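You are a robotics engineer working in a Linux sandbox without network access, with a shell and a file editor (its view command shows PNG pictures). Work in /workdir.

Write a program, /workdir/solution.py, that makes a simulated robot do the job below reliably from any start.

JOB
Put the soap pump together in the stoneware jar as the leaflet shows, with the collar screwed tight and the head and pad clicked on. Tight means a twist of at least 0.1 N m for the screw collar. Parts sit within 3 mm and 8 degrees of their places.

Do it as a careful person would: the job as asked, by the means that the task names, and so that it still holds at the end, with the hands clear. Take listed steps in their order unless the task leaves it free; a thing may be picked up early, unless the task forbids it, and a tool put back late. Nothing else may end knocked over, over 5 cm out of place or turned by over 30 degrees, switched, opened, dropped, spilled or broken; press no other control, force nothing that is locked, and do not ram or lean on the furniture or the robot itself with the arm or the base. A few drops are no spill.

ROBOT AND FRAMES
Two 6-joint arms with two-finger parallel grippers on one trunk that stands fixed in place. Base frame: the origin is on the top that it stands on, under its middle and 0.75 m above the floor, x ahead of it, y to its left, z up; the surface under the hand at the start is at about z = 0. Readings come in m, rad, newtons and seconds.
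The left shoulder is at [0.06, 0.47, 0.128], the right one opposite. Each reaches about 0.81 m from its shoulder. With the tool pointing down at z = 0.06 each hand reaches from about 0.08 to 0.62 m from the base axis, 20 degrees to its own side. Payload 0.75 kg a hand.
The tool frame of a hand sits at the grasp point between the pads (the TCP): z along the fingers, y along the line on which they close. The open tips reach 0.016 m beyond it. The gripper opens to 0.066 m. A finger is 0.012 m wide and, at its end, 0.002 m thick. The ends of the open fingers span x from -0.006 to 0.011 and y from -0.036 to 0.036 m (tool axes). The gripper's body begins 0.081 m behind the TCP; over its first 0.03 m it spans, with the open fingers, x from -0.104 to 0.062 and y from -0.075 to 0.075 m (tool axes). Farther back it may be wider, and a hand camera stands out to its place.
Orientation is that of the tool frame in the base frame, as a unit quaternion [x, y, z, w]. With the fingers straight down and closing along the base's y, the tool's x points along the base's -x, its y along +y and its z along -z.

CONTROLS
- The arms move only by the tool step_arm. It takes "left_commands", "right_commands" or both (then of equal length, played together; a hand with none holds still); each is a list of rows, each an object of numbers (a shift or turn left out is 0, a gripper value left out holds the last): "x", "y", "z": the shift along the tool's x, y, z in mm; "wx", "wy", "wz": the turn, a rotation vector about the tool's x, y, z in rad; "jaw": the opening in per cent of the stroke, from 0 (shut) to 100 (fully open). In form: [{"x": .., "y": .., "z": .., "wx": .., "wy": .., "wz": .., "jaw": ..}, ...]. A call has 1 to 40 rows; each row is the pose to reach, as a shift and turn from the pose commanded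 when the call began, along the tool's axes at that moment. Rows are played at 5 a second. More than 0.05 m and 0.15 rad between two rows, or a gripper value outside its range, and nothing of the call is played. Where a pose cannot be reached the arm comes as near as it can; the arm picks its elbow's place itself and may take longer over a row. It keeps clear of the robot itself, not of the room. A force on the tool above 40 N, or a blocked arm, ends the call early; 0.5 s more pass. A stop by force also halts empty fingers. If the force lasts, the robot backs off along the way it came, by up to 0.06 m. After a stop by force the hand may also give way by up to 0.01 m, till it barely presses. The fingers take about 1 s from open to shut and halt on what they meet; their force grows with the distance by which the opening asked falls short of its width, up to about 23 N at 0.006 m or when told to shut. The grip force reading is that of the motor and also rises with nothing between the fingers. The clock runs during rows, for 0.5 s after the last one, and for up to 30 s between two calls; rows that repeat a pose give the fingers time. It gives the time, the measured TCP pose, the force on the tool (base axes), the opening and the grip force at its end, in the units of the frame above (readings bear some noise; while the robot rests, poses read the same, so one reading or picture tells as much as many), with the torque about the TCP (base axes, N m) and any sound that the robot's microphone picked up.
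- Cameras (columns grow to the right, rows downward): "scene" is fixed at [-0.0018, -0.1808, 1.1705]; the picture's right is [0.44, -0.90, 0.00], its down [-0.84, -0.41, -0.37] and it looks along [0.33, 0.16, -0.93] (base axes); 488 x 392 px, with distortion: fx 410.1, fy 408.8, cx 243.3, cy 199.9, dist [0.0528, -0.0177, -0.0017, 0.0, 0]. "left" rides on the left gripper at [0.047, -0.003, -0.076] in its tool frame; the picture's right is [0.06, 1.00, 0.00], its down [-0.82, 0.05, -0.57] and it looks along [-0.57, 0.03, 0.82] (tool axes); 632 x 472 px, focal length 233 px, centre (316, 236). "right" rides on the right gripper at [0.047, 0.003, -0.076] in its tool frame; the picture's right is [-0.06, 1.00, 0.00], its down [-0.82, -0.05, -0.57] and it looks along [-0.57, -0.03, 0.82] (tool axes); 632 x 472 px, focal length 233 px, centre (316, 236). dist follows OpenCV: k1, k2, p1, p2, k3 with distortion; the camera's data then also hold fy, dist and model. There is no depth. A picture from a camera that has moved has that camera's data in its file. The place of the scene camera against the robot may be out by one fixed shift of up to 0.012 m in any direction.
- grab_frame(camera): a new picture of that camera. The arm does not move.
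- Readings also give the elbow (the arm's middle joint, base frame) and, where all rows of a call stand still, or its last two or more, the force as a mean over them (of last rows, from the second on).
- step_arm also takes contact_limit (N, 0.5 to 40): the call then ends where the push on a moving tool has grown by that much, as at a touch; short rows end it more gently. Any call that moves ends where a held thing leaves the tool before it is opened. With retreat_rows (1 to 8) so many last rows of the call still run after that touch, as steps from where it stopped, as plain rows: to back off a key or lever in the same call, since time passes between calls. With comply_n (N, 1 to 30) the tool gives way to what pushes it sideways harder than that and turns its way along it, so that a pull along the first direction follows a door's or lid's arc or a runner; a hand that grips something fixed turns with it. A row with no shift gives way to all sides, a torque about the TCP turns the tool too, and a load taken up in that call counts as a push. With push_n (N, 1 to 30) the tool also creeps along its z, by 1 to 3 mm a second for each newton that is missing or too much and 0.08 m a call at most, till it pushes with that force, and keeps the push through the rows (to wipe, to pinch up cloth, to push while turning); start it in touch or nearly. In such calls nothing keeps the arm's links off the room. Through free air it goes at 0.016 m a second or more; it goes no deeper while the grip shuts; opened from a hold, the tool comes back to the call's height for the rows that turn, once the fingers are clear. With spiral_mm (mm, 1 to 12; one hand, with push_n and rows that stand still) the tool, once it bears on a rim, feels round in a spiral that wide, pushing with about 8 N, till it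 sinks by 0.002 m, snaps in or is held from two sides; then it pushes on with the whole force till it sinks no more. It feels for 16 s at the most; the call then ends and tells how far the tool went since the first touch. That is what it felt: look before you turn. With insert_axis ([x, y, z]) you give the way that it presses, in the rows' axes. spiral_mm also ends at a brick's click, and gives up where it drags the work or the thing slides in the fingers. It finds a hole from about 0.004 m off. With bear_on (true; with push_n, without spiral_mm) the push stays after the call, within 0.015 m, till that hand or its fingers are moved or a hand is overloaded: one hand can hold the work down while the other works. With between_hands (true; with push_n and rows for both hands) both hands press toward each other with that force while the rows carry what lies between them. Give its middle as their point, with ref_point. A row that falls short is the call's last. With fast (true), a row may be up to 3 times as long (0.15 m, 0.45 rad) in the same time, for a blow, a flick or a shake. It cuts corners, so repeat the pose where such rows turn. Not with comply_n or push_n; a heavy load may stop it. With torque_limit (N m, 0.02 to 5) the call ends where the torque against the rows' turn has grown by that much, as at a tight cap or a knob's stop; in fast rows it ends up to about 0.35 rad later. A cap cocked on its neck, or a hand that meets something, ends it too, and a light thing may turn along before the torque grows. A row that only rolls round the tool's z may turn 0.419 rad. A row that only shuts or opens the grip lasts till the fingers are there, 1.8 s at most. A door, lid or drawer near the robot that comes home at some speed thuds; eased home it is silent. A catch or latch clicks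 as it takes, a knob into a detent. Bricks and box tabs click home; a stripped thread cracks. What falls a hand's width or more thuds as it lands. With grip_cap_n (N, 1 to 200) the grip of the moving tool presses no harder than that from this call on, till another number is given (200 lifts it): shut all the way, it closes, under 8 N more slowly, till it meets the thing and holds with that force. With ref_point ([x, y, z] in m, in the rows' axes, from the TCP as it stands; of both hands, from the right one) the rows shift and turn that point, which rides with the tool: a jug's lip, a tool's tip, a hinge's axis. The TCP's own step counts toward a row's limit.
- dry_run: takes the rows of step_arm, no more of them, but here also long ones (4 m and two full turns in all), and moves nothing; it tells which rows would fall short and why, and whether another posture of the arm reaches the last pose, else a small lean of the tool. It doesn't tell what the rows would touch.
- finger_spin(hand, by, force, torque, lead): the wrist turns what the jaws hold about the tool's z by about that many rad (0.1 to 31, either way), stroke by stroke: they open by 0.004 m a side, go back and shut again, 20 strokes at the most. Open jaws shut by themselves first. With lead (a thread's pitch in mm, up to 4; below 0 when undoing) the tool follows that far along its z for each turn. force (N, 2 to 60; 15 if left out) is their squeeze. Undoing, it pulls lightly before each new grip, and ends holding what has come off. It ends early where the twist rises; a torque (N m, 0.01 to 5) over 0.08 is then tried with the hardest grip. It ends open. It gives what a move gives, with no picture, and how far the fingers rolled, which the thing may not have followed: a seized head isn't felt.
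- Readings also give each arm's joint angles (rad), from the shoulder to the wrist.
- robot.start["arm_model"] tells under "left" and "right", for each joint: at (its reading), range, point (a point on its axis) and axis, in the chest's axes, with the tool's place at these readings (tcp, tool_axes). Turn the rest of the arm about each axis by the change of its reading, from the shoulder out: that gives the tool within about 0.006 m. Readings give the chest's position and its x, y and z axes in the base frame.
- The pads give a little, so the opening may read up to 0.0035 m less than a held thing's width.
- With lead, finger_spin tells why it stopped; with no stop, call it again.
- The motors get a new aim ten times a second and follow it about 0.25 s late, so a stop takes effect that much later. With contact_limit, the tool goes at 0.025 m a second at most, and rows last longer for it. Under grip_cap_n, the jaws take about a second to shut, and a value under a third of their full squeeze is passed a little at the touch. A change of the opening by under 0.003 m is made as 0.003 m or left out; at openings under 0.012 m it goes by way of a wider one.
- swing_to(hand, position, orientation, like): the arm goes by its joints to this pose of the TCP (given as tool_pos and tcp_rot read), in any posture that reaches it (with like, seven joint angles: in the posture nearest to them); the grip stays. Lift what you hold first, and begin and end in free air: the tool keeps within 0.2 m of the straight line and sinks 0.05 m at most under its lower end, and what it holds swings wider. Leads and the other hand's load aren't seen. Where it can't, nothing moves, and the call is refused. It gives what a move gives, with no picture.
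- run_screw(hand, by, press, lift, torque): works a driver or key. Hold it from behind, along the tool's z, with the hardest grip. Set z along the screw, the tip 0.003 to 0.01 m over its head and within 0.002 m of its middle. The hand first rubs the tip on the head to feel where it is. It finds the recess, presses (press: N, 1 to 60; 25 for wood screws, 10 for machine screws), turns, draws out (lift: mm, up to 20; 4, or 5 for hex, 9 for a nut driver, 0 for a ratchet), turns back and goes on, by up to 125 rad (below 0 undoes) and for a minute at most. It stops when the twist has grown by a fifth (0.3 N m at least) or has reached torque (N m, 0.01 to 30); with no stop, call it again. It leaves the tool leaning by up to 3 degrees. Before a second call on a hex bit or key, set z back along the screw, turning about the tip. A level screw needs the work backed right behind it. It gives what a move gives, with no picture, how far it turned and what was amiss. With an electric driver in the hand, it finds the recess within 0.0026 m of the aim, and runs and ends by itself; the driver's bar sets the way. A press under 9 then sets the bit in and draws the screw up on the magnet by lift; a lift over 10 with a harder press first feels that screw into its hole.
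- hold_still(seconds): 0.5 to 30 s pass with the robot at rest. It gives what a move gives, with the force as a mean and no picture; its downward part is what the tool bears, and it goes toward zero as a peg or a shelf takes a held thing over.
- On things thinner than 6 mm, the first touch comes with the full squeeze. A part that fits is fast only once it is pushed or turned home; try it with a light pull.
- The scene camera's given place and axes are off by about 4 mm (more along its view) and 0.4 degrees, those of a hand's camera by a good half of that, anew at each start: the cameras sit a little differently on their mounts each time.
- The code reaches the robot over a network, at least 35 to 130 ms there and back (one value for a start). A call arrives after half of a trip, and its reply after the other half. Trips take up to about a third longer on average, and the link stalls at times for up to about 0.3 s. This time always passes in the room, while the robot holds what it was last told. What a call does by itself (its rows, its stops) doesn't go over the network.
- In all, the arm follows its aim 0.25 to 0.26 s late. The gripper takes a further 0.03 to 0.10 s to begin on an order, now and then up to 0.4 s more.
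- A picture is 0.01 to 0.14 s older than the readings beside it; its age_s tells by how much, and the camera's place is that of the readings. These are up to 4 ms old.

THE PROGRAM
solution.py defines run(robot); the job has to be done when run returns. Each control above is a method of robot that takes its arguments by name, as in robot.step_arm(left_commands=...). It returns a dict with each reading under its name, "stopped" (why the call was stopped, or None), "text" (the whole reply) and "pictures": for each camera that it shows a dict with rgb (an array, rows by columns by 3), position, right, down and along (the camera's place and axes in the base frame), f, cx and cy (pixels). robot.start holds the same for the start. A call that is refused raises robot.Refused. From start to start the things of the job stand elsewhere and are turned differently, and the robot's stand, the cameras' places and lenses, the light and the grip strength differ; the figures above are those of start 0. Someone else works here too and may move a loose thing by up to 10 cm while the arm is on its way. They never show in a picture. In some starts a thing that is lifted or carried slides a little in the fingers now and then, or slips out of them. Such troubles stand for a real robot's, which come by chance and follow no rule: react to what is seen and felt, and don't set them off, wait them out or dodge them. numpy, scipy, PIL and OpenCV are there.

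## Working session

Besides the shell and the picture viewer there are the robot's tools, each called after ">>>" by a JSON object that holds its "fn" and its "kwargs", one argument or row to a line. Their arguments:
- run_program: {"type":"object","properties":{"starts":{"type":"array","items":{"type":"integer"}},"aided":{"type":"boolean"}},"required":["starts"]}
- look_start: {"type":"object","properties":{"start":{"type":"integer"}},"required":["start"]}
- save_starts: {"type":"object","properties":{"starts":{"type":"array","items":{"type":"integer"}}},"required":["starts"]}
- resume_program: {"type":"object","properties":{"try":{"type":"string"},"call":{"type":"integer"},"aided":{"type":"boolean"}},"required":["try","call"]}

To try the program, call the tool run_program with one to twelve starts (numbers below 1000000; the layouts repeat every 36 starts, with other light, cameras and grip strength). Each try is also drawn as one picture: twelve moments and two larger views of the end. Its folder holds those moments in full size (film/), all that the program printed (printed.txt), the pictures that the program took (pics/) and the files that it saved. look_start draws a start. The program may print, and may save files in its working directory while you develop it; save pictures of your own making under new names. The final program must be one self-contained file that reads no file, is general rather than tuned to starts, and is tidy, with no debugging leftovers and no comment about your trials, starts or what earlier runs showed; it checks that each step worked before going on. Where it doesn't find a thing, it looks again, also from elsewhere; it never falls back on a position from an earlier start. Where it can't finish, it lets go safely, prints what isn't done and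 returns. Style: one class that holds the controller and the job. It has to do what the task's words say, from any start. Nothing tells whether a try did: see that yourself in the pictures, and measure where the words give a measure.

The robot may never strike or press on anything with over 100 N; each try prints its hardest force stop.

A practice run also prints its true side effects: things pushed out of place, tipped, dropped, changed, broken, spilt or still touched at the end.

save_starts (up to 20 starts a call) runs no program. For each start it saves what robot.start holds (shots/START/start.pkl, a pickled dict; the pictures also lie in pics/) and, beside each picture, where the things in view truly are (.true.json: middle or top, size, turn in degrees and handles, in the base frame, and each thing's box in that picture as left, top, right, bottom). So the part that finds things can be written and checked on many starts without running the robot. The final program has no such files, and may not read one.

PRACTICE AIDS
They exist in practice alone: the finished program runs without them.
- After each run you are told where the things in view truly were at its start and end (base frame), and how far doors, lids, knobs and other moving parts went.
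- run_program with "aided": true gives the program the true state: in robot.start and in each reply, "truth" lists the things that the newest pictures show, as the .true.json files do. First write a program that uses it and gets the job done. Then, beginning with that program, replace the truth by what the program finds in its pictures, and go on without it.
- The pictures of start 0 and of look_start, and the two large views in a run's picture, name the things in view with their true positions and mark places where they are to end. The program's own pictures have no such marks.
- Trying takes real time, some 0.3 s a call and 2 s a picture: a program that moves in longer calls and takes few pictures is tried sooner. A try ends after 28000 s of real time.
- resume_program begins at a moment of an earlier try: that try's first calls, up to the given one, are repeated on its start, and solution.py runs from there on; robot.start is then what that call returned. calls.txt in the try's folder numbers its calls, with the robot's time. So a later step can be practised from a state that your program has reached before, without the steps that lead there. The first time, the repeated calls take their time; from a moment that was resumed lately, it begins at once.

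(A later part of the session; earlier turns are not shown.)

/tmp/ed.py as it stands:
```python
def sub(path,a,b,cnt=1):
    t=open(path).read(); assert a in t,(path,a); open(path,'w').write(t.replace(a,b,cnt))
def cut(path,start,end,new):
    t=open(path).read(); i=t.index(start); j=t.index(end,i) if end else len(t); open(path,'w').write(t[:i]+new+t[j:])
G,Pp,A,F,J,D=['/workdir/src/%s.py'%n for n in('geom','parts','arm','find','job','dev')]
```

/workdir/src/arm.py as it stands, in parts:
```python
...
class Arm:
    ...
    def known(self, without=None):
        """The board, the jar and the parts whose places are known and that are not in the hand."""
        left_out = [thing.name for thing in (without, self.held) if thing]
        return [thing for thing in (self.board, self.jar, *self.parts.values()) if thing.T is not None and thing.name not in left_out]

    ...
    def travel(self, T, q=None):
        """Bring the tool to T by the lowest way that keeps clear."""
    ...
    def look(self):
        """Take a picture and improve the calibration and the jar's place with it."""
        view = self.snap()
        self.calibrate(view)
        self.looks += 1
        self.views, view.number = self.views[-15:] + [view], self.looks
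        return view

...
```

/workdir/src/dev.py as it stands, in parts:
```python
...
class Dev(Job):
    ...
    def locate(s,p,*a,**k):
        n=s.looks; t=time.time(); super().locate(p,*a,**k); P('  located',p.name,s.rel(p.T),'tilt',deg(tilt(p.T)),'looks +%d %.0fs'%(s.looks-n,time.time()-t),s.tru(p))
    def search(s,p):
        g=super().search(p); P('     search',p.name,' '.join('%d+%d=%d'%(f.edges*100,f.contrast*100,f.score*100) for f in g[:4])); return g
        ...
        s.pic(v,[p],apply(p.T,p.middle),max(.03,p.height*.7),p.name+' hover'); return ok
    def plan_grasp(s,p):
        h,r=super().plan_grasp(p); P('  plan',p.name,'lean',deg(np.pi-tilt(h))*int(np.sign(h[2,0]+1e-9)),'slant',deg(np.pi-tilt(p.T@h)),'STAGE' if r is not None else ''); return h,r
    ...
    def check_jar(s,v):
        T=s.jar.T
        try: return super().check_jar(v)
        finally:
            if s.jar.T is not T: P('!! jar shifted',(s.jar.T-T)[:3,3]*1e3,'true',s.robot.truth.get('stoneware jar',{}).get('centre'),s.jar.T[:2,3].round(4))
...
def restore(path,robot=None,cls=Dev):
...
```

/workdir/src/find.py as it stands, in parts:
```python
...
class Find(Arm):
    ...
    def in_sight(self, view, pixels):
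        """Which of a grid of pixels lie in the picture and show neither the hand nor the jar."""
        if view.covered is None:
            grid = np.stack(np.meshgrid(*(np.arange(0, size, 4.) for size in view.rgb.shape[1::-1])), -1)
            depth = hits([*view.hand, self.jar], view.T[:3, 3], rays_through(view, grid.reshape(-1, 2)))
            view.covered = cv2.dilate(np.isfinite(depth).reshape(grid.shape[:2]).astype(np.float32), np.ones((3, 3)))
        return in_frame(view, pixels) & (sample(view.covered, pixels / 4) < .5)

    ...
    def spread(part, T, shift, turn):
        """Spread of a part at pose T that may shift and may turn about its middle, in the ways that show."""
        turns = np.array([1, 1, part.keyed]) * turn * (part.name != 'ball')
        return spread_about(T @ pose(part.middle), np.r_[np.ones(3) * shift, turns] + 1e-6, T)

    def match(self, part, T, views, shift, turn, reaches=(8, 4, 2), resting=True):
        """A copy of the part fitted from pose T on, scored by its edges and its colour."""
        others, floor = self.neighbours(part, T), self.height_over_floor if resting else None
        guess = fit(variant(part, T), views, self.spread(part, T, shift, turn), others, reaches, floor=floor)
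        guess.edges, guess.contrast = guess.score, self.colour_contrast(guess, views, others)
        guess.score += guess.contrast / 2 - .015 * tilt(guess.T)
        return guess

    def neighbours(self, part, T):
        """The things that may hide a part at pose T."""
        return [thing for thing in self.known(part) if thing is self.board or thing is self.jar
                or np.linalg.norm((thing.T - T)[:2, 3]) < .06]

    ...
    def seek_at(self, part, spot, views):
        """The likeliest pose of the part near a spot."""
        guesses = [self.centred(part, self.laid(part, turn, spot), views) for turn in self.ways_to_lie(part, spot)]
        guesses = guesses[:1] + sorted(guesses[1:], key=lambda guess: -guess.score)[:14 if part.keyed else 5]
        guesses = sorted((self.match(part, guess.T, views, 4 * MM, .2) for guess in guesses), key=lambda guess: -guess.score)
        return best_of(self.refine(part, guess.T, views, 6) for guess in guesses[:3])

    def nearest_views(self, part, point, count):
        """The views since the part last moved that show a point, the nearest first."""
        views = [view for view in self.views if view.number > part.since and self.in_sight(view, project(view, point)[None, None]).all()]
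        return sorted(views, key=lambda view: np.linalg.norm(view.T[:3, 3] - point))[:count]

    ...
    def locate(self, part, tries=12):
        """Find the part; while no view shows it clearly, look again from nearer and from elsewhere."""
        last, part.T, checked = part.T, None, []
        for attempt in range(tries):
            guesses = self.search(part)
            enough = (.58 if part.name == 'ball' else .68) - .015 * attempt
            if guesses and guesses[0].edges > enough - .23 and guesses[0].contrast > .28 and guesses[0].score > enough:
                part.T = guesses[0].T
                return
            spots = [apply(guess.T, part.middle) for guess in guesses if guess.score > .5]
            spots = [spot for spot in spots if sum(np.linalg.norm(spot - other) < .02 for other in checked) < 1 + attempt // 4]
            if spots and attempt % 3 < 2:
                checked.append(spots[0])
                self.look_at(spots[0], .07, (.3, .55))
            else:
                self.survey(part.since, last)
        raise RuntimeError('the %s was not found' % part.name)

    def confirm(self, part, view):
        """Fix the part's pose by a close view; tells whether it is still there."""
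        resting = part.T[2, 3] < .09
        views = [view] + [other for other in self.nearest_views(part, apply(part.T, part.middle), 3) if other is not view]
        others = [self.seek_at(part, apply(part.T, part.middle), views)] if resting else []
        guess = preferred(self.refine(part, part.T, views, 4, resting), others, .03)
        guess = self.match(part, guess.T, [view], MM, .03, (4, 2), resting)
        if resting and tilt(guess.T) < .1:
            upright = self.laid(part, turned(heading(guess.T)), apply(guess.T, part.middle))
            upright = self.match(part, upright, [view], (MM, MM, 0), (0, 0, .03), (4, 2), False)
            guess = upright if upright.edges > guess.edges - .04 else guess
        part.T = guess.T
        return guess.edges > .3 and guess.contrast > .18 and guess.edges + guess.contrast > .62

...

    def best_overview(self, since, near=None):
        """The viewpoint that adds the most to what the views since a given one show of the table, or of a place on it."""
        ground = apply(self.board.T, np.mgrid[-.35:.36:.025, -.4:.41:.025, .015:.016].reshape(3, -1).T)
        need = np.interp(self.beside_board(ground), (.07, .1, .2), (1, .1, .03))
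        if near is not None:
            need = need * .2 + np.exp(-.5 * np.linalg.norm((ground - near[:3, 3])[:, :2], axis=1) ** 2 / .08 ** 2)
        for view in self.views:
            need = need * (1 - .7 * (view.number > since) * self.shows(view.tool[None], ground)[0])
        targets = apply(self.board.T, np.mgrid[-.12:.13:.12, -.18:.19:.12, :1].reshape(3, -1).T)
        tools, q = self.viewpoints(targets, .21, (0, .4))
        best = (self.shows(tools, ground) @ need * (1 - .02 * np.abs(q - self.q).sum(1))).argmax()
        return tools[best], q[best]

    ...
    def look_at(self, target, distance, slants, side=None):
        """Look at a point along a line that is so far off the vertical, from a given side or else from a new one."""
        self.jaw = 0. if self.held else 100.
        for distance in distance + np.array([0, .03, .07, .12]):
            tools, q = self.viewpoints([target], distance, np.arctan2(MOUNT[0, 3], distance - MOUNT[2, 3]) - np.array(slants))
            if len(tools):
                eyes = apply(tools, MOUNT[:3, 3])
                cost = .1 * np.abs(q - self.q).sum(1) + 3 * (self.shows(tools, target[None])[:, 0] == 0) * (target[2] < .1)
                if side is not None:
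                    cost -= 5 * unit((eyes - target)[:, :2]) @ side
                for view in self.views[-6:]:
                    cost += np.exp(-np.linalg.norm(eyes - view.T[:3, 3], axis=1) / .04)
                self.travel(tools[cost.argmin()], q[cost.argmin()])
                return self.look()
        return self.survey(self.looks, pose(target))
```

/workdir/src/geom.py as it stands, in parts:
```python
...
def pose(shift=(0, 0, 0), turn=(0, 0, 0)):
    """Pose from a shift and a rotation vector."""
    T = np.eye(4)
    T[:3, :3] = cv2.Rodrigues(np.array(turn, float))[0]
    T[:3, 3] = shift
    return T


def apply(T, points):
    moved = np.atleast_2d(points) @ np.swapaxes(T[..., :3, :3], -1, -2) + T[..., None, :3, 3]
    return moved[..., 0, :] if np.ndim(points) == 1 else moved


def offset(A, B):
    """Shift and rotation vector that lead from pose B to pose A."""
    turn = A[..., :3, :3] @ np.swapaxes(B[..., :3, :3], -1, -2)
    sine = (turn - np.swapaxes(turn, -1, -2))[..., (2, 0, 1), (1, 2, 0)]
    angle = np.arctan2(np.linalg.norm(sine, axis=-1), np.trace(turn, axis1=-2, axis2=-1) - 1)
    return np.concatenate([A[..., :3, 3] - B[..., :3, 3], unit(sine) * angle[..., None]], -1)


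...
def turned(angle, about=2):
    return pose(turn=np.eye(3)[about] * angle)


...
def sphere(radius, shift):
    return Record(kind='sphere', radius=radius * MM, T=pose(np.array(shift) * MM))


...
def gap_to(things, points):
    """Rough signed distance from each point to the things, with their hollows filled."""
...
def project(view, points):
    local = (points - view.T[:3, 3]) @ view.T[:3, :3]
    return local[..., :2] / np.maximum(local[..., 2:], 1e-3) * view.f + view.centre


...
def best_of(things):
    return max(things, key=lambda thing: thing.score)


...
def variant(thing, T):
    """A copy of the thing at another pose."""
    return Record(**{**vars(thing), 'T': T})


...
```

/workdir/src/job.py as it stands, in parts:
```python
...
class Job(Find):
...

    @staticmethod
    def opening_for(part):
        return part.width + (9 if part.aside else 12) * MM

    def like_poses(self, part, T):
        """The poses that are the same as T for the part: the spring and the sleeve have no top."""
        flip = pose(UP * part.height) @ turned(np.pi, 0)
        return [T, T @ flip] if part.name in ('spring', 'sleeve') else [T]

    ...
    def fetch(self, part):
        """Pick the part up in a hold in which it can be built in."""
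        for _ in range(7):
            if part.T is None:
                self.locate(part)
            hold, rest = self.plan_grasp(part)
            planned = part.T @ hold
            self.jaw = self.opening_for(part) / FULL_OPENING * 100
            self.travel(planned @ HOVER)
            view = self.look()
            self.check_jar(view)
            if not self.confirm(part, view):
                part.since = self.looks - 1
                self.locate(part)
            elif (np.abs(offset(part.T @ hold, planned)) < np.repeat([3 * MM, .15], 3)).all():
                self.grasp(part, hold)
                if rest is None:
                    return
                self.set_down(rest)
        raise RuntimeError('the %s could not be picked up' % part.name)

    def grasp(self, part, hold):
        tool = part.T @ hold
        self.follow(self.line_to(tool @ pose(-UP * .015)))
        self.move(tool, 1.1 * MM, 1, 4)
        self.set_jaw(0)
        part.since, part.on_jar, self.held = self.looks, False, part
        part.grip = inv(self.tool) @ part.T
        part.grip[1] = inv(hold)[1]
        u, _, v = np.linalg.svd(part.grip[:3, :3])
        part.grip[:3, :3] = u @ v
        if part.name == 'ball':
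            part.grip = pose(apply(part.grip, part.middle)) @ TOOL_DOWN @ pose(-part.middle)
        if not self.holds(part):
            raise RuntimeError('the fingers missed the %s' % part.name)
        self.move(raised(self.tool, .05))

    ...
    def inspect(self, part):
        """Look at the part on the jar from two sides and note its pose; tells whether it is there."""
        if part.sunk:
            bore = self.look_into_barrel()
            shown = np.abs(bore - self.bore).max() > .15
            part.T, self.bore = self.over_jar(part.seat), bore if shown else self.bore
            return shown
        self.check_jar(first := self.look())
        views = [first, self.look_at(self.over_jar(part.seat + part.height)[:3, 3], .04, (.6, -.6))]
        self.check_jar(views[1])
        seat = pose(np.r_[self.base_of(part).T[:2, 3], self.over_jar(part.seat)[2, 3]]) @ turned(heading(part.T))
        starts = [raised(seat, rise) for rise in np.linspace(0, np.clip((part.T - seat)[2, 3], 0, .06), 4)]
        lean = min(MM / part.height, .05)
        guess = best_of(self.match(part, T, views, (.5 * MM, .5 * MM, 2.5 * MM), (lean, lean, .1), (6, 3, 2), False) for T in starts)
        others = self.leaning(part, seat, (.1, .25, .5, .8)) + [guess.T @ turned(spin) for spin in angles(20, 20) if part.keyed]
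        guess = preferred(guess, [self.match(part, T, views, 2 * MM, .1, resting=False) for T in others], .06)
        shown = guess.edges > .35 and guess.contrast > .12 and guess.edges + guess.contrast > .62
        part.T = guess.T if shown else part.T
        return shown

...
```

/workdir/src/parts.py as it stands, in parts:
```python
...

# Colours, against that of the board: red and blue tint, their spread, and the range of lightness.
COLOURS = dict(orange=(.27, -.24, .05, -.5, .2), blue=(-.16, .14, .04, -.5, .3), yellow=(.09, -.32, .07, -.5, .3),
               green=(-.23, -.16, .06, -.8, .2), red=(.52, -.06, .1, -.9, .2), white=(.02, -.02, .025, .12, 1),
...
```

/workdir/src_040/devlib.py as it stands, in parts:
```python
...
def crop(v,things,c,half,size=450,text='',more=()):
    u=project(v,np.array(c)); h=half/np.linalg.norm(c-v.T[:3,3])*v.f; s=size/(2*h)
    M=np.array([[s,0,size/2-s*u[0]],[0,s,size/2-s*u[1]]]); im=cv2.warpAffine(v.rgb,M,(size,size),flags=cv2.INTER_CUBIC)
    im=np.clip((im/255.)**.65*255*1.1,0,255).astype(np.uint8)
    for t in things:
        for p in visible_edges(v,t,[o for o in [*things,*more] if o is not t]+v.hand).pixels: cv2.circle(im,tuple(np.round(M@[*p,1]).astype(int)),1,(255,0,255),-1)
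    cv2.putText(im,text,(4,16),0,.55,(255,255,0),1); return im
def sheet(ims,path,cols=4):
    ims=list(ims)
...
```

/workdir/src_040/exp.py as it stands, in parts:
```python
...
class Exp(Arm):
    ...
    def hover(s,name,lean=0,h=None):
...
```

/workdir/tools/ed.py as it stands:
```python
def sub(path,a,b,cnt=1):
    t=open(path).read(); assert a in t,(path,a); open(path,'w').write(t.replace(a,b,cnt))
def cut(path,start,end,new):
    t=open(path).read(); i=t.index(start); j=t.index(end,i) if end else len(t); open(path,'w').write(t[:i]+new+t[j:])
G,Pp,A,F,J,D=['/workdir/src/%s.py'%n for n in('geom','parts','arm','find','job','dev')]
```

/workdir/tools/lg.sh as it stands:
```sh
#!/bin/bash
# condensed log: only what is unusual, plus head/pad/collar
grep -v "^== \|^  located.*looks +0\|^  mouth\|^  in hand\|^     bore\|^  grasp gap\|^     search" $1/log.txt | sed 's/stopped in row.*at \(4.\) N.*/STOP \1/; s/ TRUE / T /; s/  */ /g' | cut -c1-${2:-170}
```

View /workdir/runs/041_start4/sheet0.png

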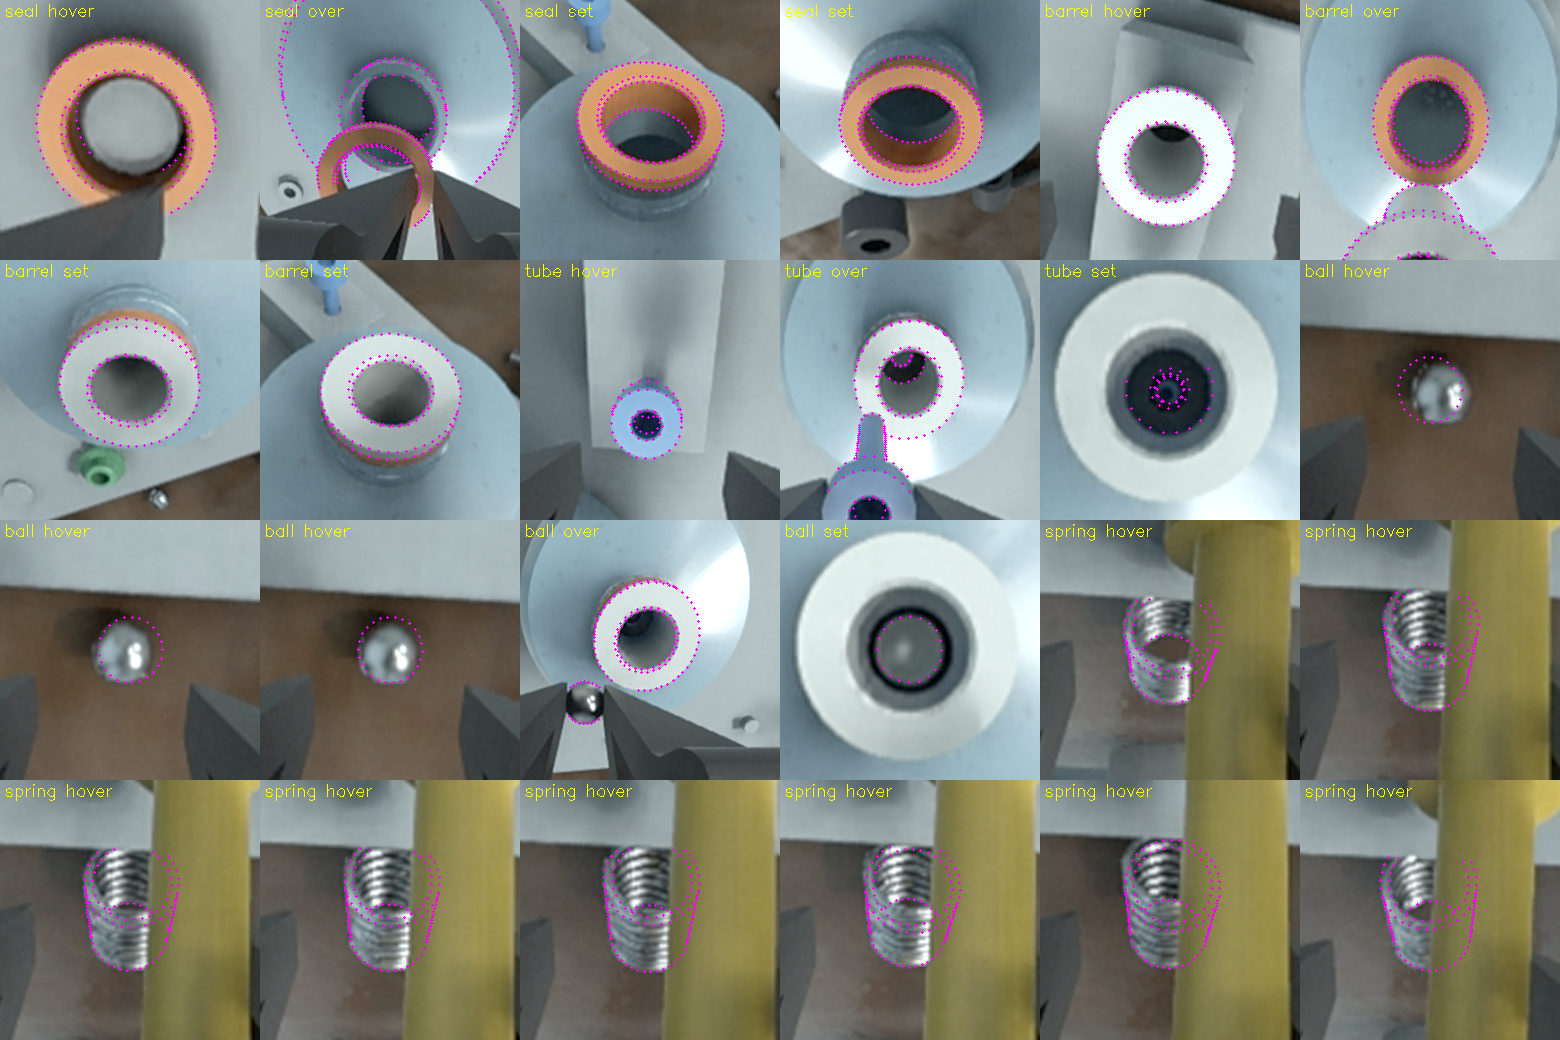

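View /workdir/runs/041_start21/sheet0.png

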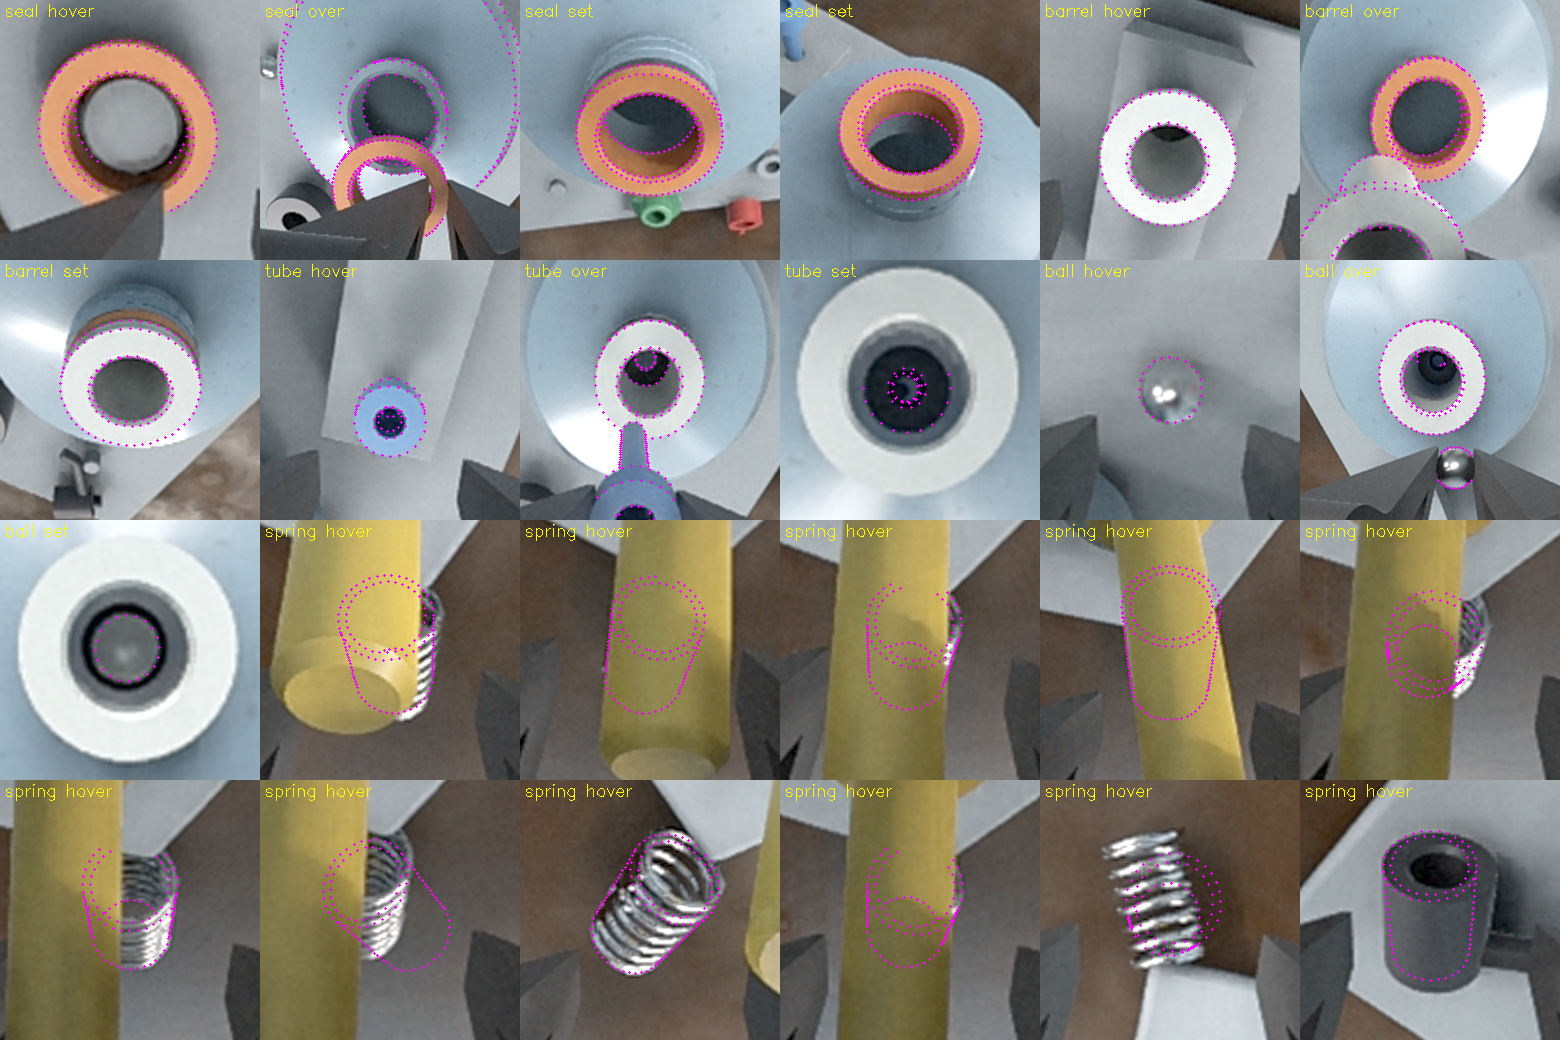

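```bash
cd /workdir; export OMP_NUM_THREADS=1 OPENBLAS_NUM_THREADS=1; cat src/devlib.py | sed -n 1,40p; cat > /tmp/t2.py <<'EOF'
import sys,glob; sys.path.insert(0,'/workdir/src')
from dev import *
ims=[]
for f in ['041_start4/ck_trouble157','041_start19/ck_ball','041_start21/ck_ball','031_start50/ck_ball','027_start58/ck_ball','031_start36/ck_ball','025_start29/ck_ball','026_start5/ck_ball']:
    s=restore('/workdir/runs/%s.pkl'%f); b=restore('/workdir/runs/%s/ck_begin.pkl'%f.split('/')[0]); p=s.parts['ball']; T=b.parts['ball'].T; c=apply(T,p.middle)
    vs=[v for v in b.views+s.views if (v.number<=p.since or 'trouble' in f) and s.in_sight(v,project(v,c)[None,None]).all()]
    vs=sorted({v.number:v for v in vs}.values(),key=lambda v:np.linalg.norm(v.T[:3,3]-c))
    for v in [vs[0],vs[min(2,len(vs)-1)],vs[min(4,len(vs)-1)]]:
        ims.append(crop(v,[],c,.013,200,'%s %.0f'%(f[4:11],np.linalg.norm(v.T[:3,3]-c)*1e3)))
sheet(ims,'/workdir/view/a.png',6)
EOF
python /tmp/t2.py
```

```text
import pickle,time,os,sys
from geom import *
np.set_printoptions(precision=1,suppress=True,linewidth=200)
NAMES=dict(seal='neck seal',barrel='pump barrel',tube='dip tube',ball='valve ball',spring='pump spring',piston='piston',guide='guide ring',collar='screw collar',sleeve='lock sleeve',head='spout head',pad='thumb pad')
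class Rec:
    """robot wrapper which counts and logs calls"""
    def __init__(s,robot,n=0): s.r=robot; s.start=robot.start; s.Refused=robot.Refused; s.n=n; s.log=[]; s.truth={}; s.tt(robot.start)
    def tt(s,r):
        for t in r.get('truth') or []: s.truth[t['name']]=t
    def __getattr__(s,k):
        def f(**a):
            s.n+=1; r=getattr(s.r,k)(**a); s.tt(r); s.log.append((s.n,k,a,{x:y for x,y in r.items() if x not in('pictures','truth')}))
            L=[l for l in r['text'].split('\n') if not l.startswith(('time','left_','right_','chest','left joints','right joints','stops so far'))]
            if k!='grab_frame' and (L or r.get('stopped')): print('   [%d %s]'%(s.n,k),r.get('stopped'),L)
            return r
        return f
def checkpoint(job,name):
    d={k:v for k,v in job.__dict__.items() if k not in('robot','views')}; d['views']=job.views[-3:]
    pickle.dump((job.robot.n,d,job.robot.truth),open(f'ck_{name}.pkl','wb')); print('== checkpoint',name,'call',job.robot.n)
def restore(cls,robot,path):
    n,d,t=pickle.load(open(path,'rb')); j=object.__new__(cls); j.__dict__.update(d); j.robot=Rec(robot,n); j.robot.truth.update(t); j.ims=[]
    import parts
    for k,p in j.parts.items(): p.shape=parts.SHAPES[k]
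    return j
def crop(v,things,c,half,size=450,text='',more=()):
    u=project(v,np.array(c)); h=half/np.linalg.norm(c-v.T[:3,3])*v.f; s=size/(2*h)
    M=np.array([[s,0,size/2-s*u[0]],[0,s,size/2-s*u[1]]]); im=cv2.warpAffine(v.rgb,M,(size,size),flags=cv2.INTER_CUBIC)
    im=np.clip((im/255.)**.65*255*1.1,0,255).astype(np.uint8)
    for t in things:
        for p in visible_edges(v,t,[o for o in [*things,*more] if o is not t]+v.hand).pixels: cv2.circle(im,tuple(np.round(M@[*p,1]).astype(int)),1,(255,0,255),-1)
    cv2.putText(im,text,(4,16),0,.55,(255,255,0),1); return im
def sheet(ims,path,cols=4):
    ims=list(ims)
    if not ims: return
    while len(ims)%cols: ims.append(ims[0]*0)
    cv2.imwrite(path,np.vstack([np.hstack(ims[i:i+cols]) for i in range(0,len(ims),cols)])[...,::-1])Traceback (most recent call last):
  File "/tmp/t2.py", line 5, in <module>
    s=restore('/workdir/runs/%s.pkl'%f); b=restore('/workdir/runs/%s/ck_begin.pkl'%f.split('/')[0]); p=s.parts['ball']; T=b.parts['ball'].T; c=apply(T,p.middle)
                                                                                                                                               ~~~~~^^^^^^^^^^^^
  File "/workdir/src/geom.py", line 26, in apply
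    moved = np.atleast_2d(points) @ np.swapaxes(T[..., :3, :3], -1, -2) + T[..., None, :3, 3]
                                                ~^^^^^^^^^^^^^
TypeError: 'NoneType' object is not subscriptable
```

View /workdir/view/a.png

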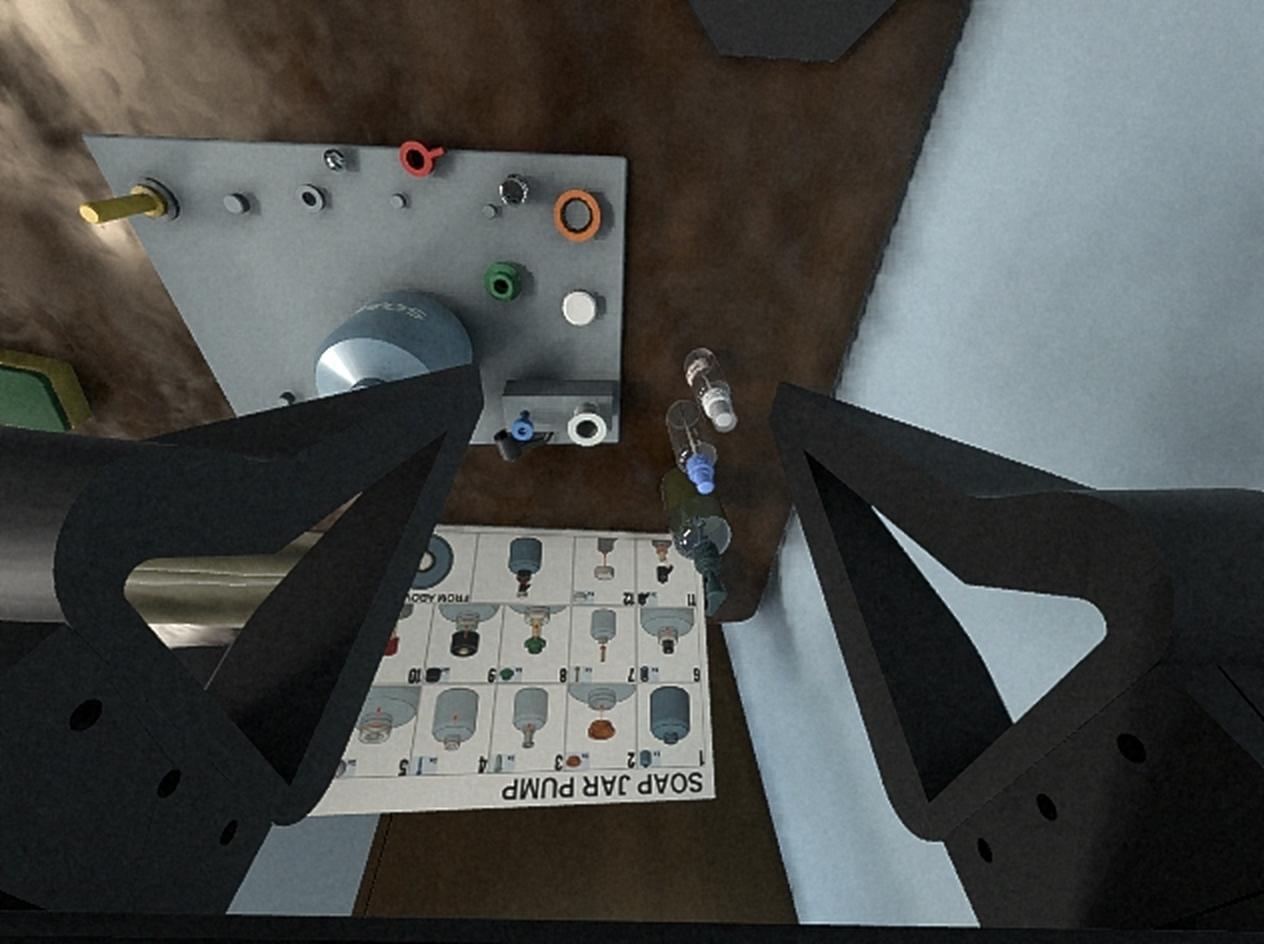

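```bash
cd /workdir; export OMP_NUM_THREADS=1 OPENBLAS_NUM_THREADS=1; sed -i "s/T=b.parts\['ball'\].T; c=apply(T,p.middle)/tr=b.robot.truth; c=np.array(tr['valve ball']['centre']); c[:2]+=b.jar.T[:2,3]-tr['stoneware jar']['centre'][:2]/" /tmp/t2.py; python /tmp/t2.py
```

```text
(no output)
```

View /workdir/view/a.png

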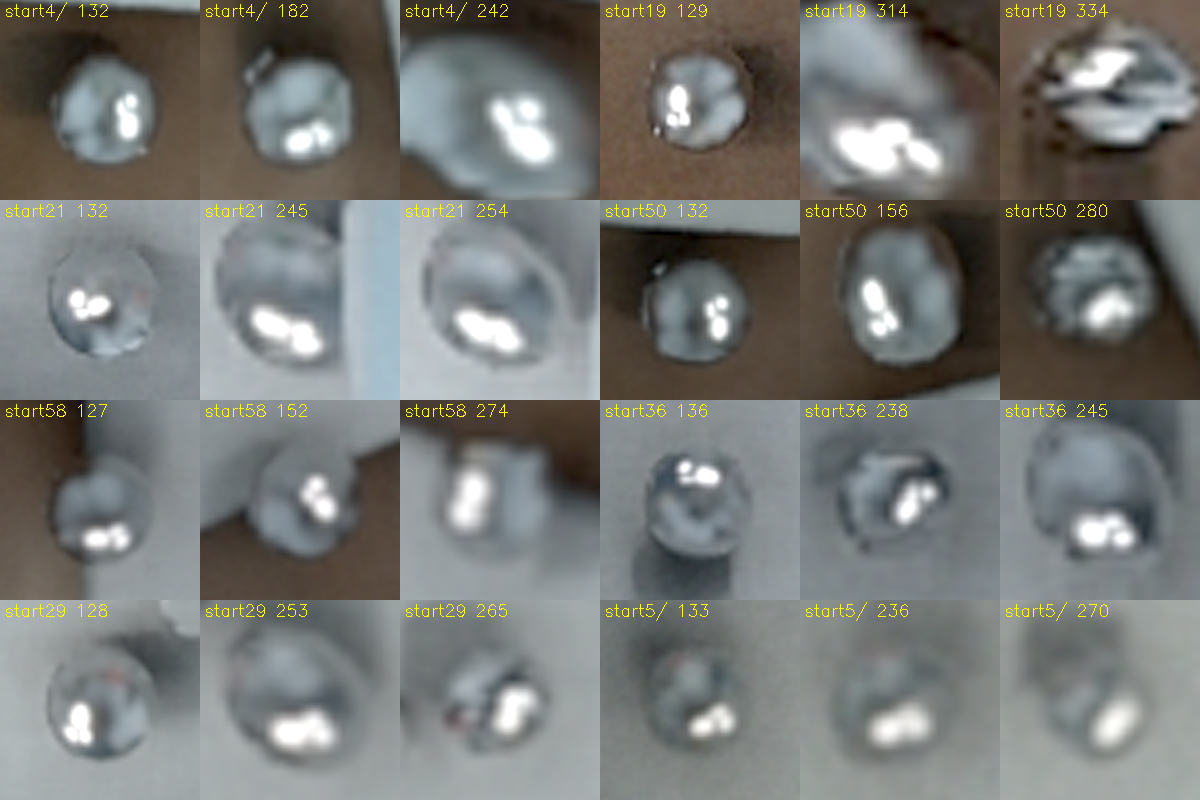

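```bash
cd /workdir; export OMP_NUM_THREADS=1 OPENBLAS_NUM_THREADS=1; cat > /tmp/e4.py <<'EOF'
import sys; sys.path.insert(0,'tools')
from ed import *
sub(Pp,"\n# Colours, against",'''
# The ball's rim mirrors what it lies on, so it may look smaller than it is.
LOOKS = dict(ball=[[sphere(6.2, (0, 0, 7))]])

# Colours, against''')
sub(F,'''        guess = fit(variant(part, T), views, self.spread(part, T, shift, turn), others, reaches, floor=floor)
''','''        guess = best_of(fit(Record(shape=shape, outline=part.outline, T=T), views, self.spread(part, T, shift, turn), others, reaches, floor=floor)
                        for shape in [part.shape, *LOOKS.get(part.name, [])])
        guess.shape, guess.colour = part.shape, part.colour
''')
sub(F,"np.linalg.norm((thing.T - T)[:2, 3]) < .06]","np.linalg.norm((thing.T - T)[:2, 3]) < .05 + thing.height * 1.2]")
sub(F,'''            if guesses and guesses[0].edges > enough - .23 and guesses[0].contrast > .28 and guesses[0].score > enough:
                part.T = guesses[0].T
                return
''','''            for guess in guesses:
                if guess.edges > enough - .23 and guess.contrast > .28 and guess.score > enough:
                    part.T = guess.T
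                    return
''')
sub(F,'''        others = [self.seek_at(part, apply(part.T, part.middle), views)] if resting else []
''','''        others = [self.seek_at(part, apply(part.T, part.middle), views)] if resting and part.keyed else []
''')
sub(F,'''        part.T = guess.T
        return guess.edges > .3 and''','''        part.T = min(self.like_poses(part, guess.T), key=lambda T: np.abs(T - part.T).sum())
        return guess.edges > .3 and''')
cut(J,"    def like_poses(self, part, T):","    def plan_grasp","")
sub(F,"    def confirm(self, part, view):",'''    @staticmethod
    def like_poses(part, T):
        """The poses that are the same as T for the part: the spring and the sleeve have no top."""
        flip = pose(UP * part.height) @ turned(np.pi, 0)
        return [T, T @ flip] if part.name in ('spring', 'sleeve') else [T]

    def confirm(self, part, view):''')
sub(F,"    def best_overview(",'''    def blocked(self, tools, point):
        """At which tool poses other things stand in the camera's line of sight to a point."""
        things = [Record(shape=BOARD[1:2], T=self.board.T)] + [thing for thing in self.known()[1:] if gap_to([thing], point) > 5 * MM]
        line = point + (apply(tools, MOUNT[:3, 3]) - point)[..., None, :] * np.linspace(.15, 1, 18)[:, None]
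        return gap_to(things, line).min(-1) < 5 * MM

    def best_overview(''')
sub(F,'''                if side is not None:
''','''                cost += 2 * self.blocked(tools, target)
                if side is not None:
''')
cut(J,"        for _ in range(7):\n            if part.T is None","                if rest is None:",'''        for attempt in range(7):
            if part.T is None:
                self.locate(part)
            hold, rest = self.plan_grasp(part)
            planned, middle = part.T @ hold, apply(part.T, part.middle)
            if hidden := self.blocked(planned @ HOVER, middle):
                view = self.look_at(middle, .04, (.3, .55))
            else:
                self.hover(part, planned)
                view = self.look()
            self.check_jar(view)
            if not self.confirm(part, view):
                part.since = self.looks - 1
                self.locate(part)
            elif (np.abs(offset(part.T @ hold, planned)) < np.repeat([3 * MM, .15], 3) * (1 + attempt / 4)).all():
                if hidden:
                    self.hover(part, part.T @ hold)
                self.grasp(part, hold)
''')
sub(J,"    def grasp(self, part, hold):",'''    def hover(self, part, tool):
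        self.jaw = self.opening_for(part) / FULL_OPENING * 100
        self.travel(tool @ HOVER)

    def grasp(self, part, hold):''')
EOF
python /tmp/e4.py; cat > /tmp/t3.py <<'EOF'
import sys,glob; sys.path.insert(0,'/workdir/src')
from dev import *
for f in ['041_start4/ck_trouble157','041_start4/ck_begin','041_start19/ck_begin','041_start21/ck_begin','031_start50/ck_begin','027_start58/ck_begin','026_start5/ck_begin']:
    s=restore('/workdir/runs/%s.pkl'%f); p=s.parts['ball']; tr=s.robot.truth; c=np.array(tr['valve ball']['centre']); c[:2]+=s.jar.T[:2,3]-tr['stoneware jar']['centre'][:2]
    p.T=None; g=s.search(p); print(f,[round(np.linalg.norm(apply(x.T,p.middle)-c)*1e3,1) for x in g[:3]])
    p.T=g[0].T
    for v in s.nearest_views(p,c,2): p.T=g[0].T; s.confirm(p,v); print('     d %.0f err'%(np.linalg.norm(v.T[:3,3]-c)*1e3),(apply(p.T,p.middle)-c)*1e3)
EOF
python /tmp/t3.py
```

```text
     search ball 47+42=67 58+3=59 50+11=54 39+18=47
041_start4/ck_trouble157 [np.float64(1.4), np.float64(226.1), np.float64(293.9)]
  confirm ball True [-0.6 -0.7 -0.1] tilt 0 0.45+0.40
     d 133 err [-1.9 -0.8 -0. ]
  confirm ball True [ 2.5 -0.8 -0.1] tilt 0 0.49+0.51
     d 181 err [ 1.2 -0.9  0. ]
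     search ball 51+55=78 53+27=66 61+2=62 41+22=52
041_start4/ck_begin [np.float64(0.9), np.float64(125.2), np.float64(293.6)]
  confirm ball True [-0.2  0.1 -0. ] tilt 0 0.51+0.61
     d 285 err [-1.1  0.3 -0. ]
  confirm ball True [ 0.9 -0.  -0. ] tilt 0 0.52+0.53
     d 298 err [ 0.   0.1 -0. ]
     search ball 57+45=79 52+27=65 43+41=63 48+29=62
041_start19/ck_begin [np.float64(1.2), np.float64(145.7), np.float64(234.5)]
  confirm ball True [ 0.5  0.1 -0. ] tilt 0 0.45+0.48
     d 295 err [-0.7 -0.2  0. ]
  confirm ball True [ 0.1  0.3 -0. ] tilt 0 0.53+0.49
     d 359 err [-1. -0. -0.]
     search ball 61+42=81 57+32=72 64+18=72 67+11=71
041_start21/ck_begin [np.float64(0.5), np.float64(174.5), np.float64(174.2)]
  confirm ball True [-0.  -0.1 -0. ] tilt 0 0.56+0.48
     d 280 err [ 0.4 -0.4 -0. ]
  confirm ball True [-0.2  0.2 -0. ] tilt 0 0.52+0.47
     d 287 err [ 0.2 -0.1  0. ]
     search ball 47+54=74 48+27=60 60+-6=57 39+22=50
031_start50/ck_begin [np.float64(1.3), np.float64(47.6), np.float64(237.0)]
  confirm ball True [-0.7  0.7  0. ] tilt 0 0.38+0.42
     d 279 err [-2.   0.7 -0. ]
  confirm ball True [0.6 0.2 0. ] tilt 0 0.42+0.57
     d 315 err [-0.6  0.2 -0. ]
     search ball 41+42=62 43+27=56 41+18=50 49+2=49
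027_start58/ck_begin [np.float64(2.0), np.float64(38.4), np.float64(283.7)]
  confirm ball True [ 0.2 -0.3 -0. ] tilt 0 0.47+0.40
     d 153 err [ 1.5 -1.8 -0. ]
  confirm ball True [-1.5  0.8 -0. ] tilt 0 0.37+0.47
     d 302 err [-0.3 -0.7  0. ]
     search ball 53+44=75 50+22=61 46+23=57 46+19=53
026_start5/ck_begin [np.float64(0.8), np.float64(220.3), np.float64(220.1)]
  confirm ball True [ 0.2 -0.6 -0. ] tilt 0 0.44+0.49
     d 274 err [-0.  -1.5 -0. ]
  confirm ball True [-0.2  0.3 -0. ] tilt 0 0.45+0.37
     d 275 err [-0.5 -0.6 -0. ]
```

```bash
cd /workdir; bash tools/lg.sh runs/041_start48 200 | grep -v "confirm .* True" | sed -n '/>> spring/,$p'
```

```text
>> spring call 126 t=329 real 525
 plan spring lean 75 slant 18 
 led (-0.6 -0.8) (-0.4 -0.1) 5/4 11/9 14/13
 inspect spring True T c[-1. 1.] foot 81 tilt 180 yaw 118.0
>> piston call 147 t=379 real 585
 plan piston lean 0 slant 0 
 led (-0.1 0.5) (-0.2 -0.4) 3/3 4/7 7/10
 inspect piston True [ -0.1 0.4 119.9] tilt 0 yaw 0.67+0.59 n220 T c[0. 0.] foot 120 tilt 0 yaw -100.0
 press piston call 167
 191.8@2 184.3@2 183.1@2 182.8@5 181.7@9 179.2@9 172.4@12 171.1@24 185.4@-3
 inspect piston True [ -0.6 0.2 109.6] tilt 1 yaw 0.69+0.58 n161 T c[0. 0.] foot 109 tilt 1 yaw -100.0
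>> guide call 179 t=457 real 719
 plan guide lean 0 slant 3 
 led (-0.0 -1.3) (1.1 0.7) (0.2 0.5) (-0.1 -0.2) 3/4 8/9 15/14 20/19 24/24 28/29 35/34 39/39 45/44 50/48
 inspect guide True [ -0.4 0.8 121.1] tilt 0 yaw 0.60+0.65 n282 T c[0. 1.] foot 121 tilt 0 yaw 102.0
>> collar call 208 t=521 real 853
 plan collar lean 15 slant 12 
 led (-0.8 -0.5) (-0.3 0.2) 3/4 10/9 14/14 19/19 24/24 29/29 34/34 41/39 44/44 47/49 48/53 53/55 57/57
 inspect collar True [ -0.1 1.3 114.4] tilt 7 yaw 0.74+0.62 n300 T c[ 1. -1.] foot 111 tilt 8 yaw 5.0
 screw collar call 241
 stroke [ 0.5 -0.1] 4/7 10/8 11/7 12/7 13/8 5/7 13/6 11/6 6/9 11/11 10/10 7/8 12/8 5/8 3/8 4/8 7/8 4/6 7/9 | sank 5.0 free 0.07 ([0.38, 0.17], -90.0) T c[0. 0.] foot 111 tilt 0 yaw 149.0
 stroke [ 0.5 -0.8] 8/8 9/9 9/11 6/11 7/12 8/8 10/10 8/9 9/8 6/8 6/6 7/7 11/9 10/7 8/7 7/7 8/6 5/6 5/7 5/9 6/12 4/9 11/7 3/6 | sank 3.7 free 0.07 ([0.381, 0.17], -91.0) T c[0. 0.] foot 108 tilt 0 yaw 
 stroke [-0.5 -0.3] 5/10 7/12 9/12 8/8 10/10 8/9 6/10 6/10 11/8 8/9 9/9 8/9 7/6 9/12 6/7 6/6 5/7 6/7 19/8 52/8 53/8 | sank 3.2 free 0.07 ([0.381, 0.17], -94.0) T c[0. 0.] foot 105 tilt 0 yaw 7.0
 inspect collar True [ -0.1 0.1 105.5] tilt 0 yaw 0.67+0.43 n245 T c[0. 0.] foot 105 tilt 0 yaw 7.0
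>> sleeve call 338 t=720 real 1480
 label 176 0.89
 front 176 T -94.0
 plan sleeve lean 15 slant 15 
 led (-0.3 -0.6) (0.1 -0.1) 1/2 8/7 12/12 17/17 23/22 28/27
 inspect sleeve True [ 0.6 -0.3 140.3] tilt 1 yaw 175 0.71+0.67 n186 T c[-5. 0.] foot 140 tilt 0 yaw -96.0
>> head call 363 t=786 real 1601
 plan head lean -105 slant 19 STAGE
 plan head lean 60 slant 31 
 plan head lean 60 slant 29 
 led (-1.4 1.4) (-0.5 1.1) (0.7 0.4) (0.9 0.4) (-0.0 0.0) 3/4 6/9 7/11 8/13 11@5N 11@-2N
 inspect head True [ 0.6 1.3 161.2] tilt 2 yaw -26 0.55+0.49 n424 T c[18. -8.] foot 161 tilt 2 yaw 65.0
 turn_to_front head call 408
 label 176 0.89
 front 176 T -94.0
 inspect head True [ 0.9 1.3 162.4] tilt 3 yaw 176 0.57+0.53 n352 T c[-20. 3.] foot 161 tilt 1 yaw -94.0
 press head call 425
 [433 step_arm] ['heard: snap']
 205.7@3 198.0@2 191.3@2 190.5@5 188.7@8 187.5@12 186.6@16 182.9@21 200.9@-3
 inspect head True [ -0.7 0.8 154.1] tilt 1 yaw 177 0.54+0.55 n394 T c[-20. 2.] foot 154 tilt 1 yaw -94.0
>> sleeve call 437 t=995 real 1995
 inspect sleeve True [ -0.1 1.1 140.9] tilt 1 yaw 172 0.69+0.58 n64 T c[-6. 2.] foot 140 tilt 0 yaw -96.0
 turn_to_front sleeve call 440
 label 176 0.88
 front 176 T -94.0
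 inspect sleeve True [ 0.2 0.4 140. ] tilt 1 yaw -21 0.59+0.47 n55 T c[-6. 1.] foot 140 tilt 0 yaw -92.0
 turn_to_front sleeve call 456
 label 176 0.88
 front 176 T -94.0
 inspect sleeve True [ 0.1 -0.4 139.7] tilt 6 yaw 9 0.54+0.59 n103 T c[5. 2.] foot 140 tilt 1 yaw 105.0
 turn_to_front sleeve call 470
 label 182 0.87
 front 182 T -89.0
 inspect sleeve True [ 0.1 0.8 140.6] tilt 0 yaw -180 0.62+0.62 n99 T c[-6. 1.] foot 140 tilt 0 yaw -88.0
>> head call 486 t=1146 real 2272
 inspect head True [ -0.3 1.2 154.1] tilt 3 yaw 166 0.52+0.54 n422 T c[-20. 6.] foot 153 tilt 2 yaw -105.0
 turn_to_front head call 489
 label 181 0.88
 front 181 T -89.0
 inspect head True [ -0.3 0.1 154.4] tilt 3 yaw -180 0.60+0.35 n300 T c[-20. 1.] foot 153 tilt 2 yaw -90.0
>> pad call 503 t=1194 real 2338
 plan pad lean 0 slant 1 
 led (-0.7 -0.5) (-0.1 -0.3) 1/3
 inspect pad True [ -1.1 1.3 183.5] tilt 1 yaw 0.65+0.64 n277 T c[-2. 1.] foot 182 tilt 2 yaw -122.0
 press pad call 521
 [528 step_arm] ['heard: snap']
 205.2@2 197.3@2 195.4@4 195.1@6 194.6@10 194.4@16 193.2@15 212.3@-5
 inspect pad True [ -0.5 0.8 182. ] tilt 2 yaw 0.65+0.67 n241 T c[-1. 1.] foot 181 tilt 1 yaw -122.0
FINAL seal c[-3. 2.] foot 110 tilt 0 yaw -60.0 | barrel c[-3. 3.] foot 62 tilt 0 yaw -123.0 | tube c[-3. 3.] foot 15 tilt 0 yaw -87.0 | ball c[-3. 3.] foot 77 tilt 26 yaw -13.0 | spring c[-4. 3.] foot
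end call 533 real 2451 cpu 111 {'swing_to': 3, 'step_arm': 2253, 'grab_frame': 56}
```

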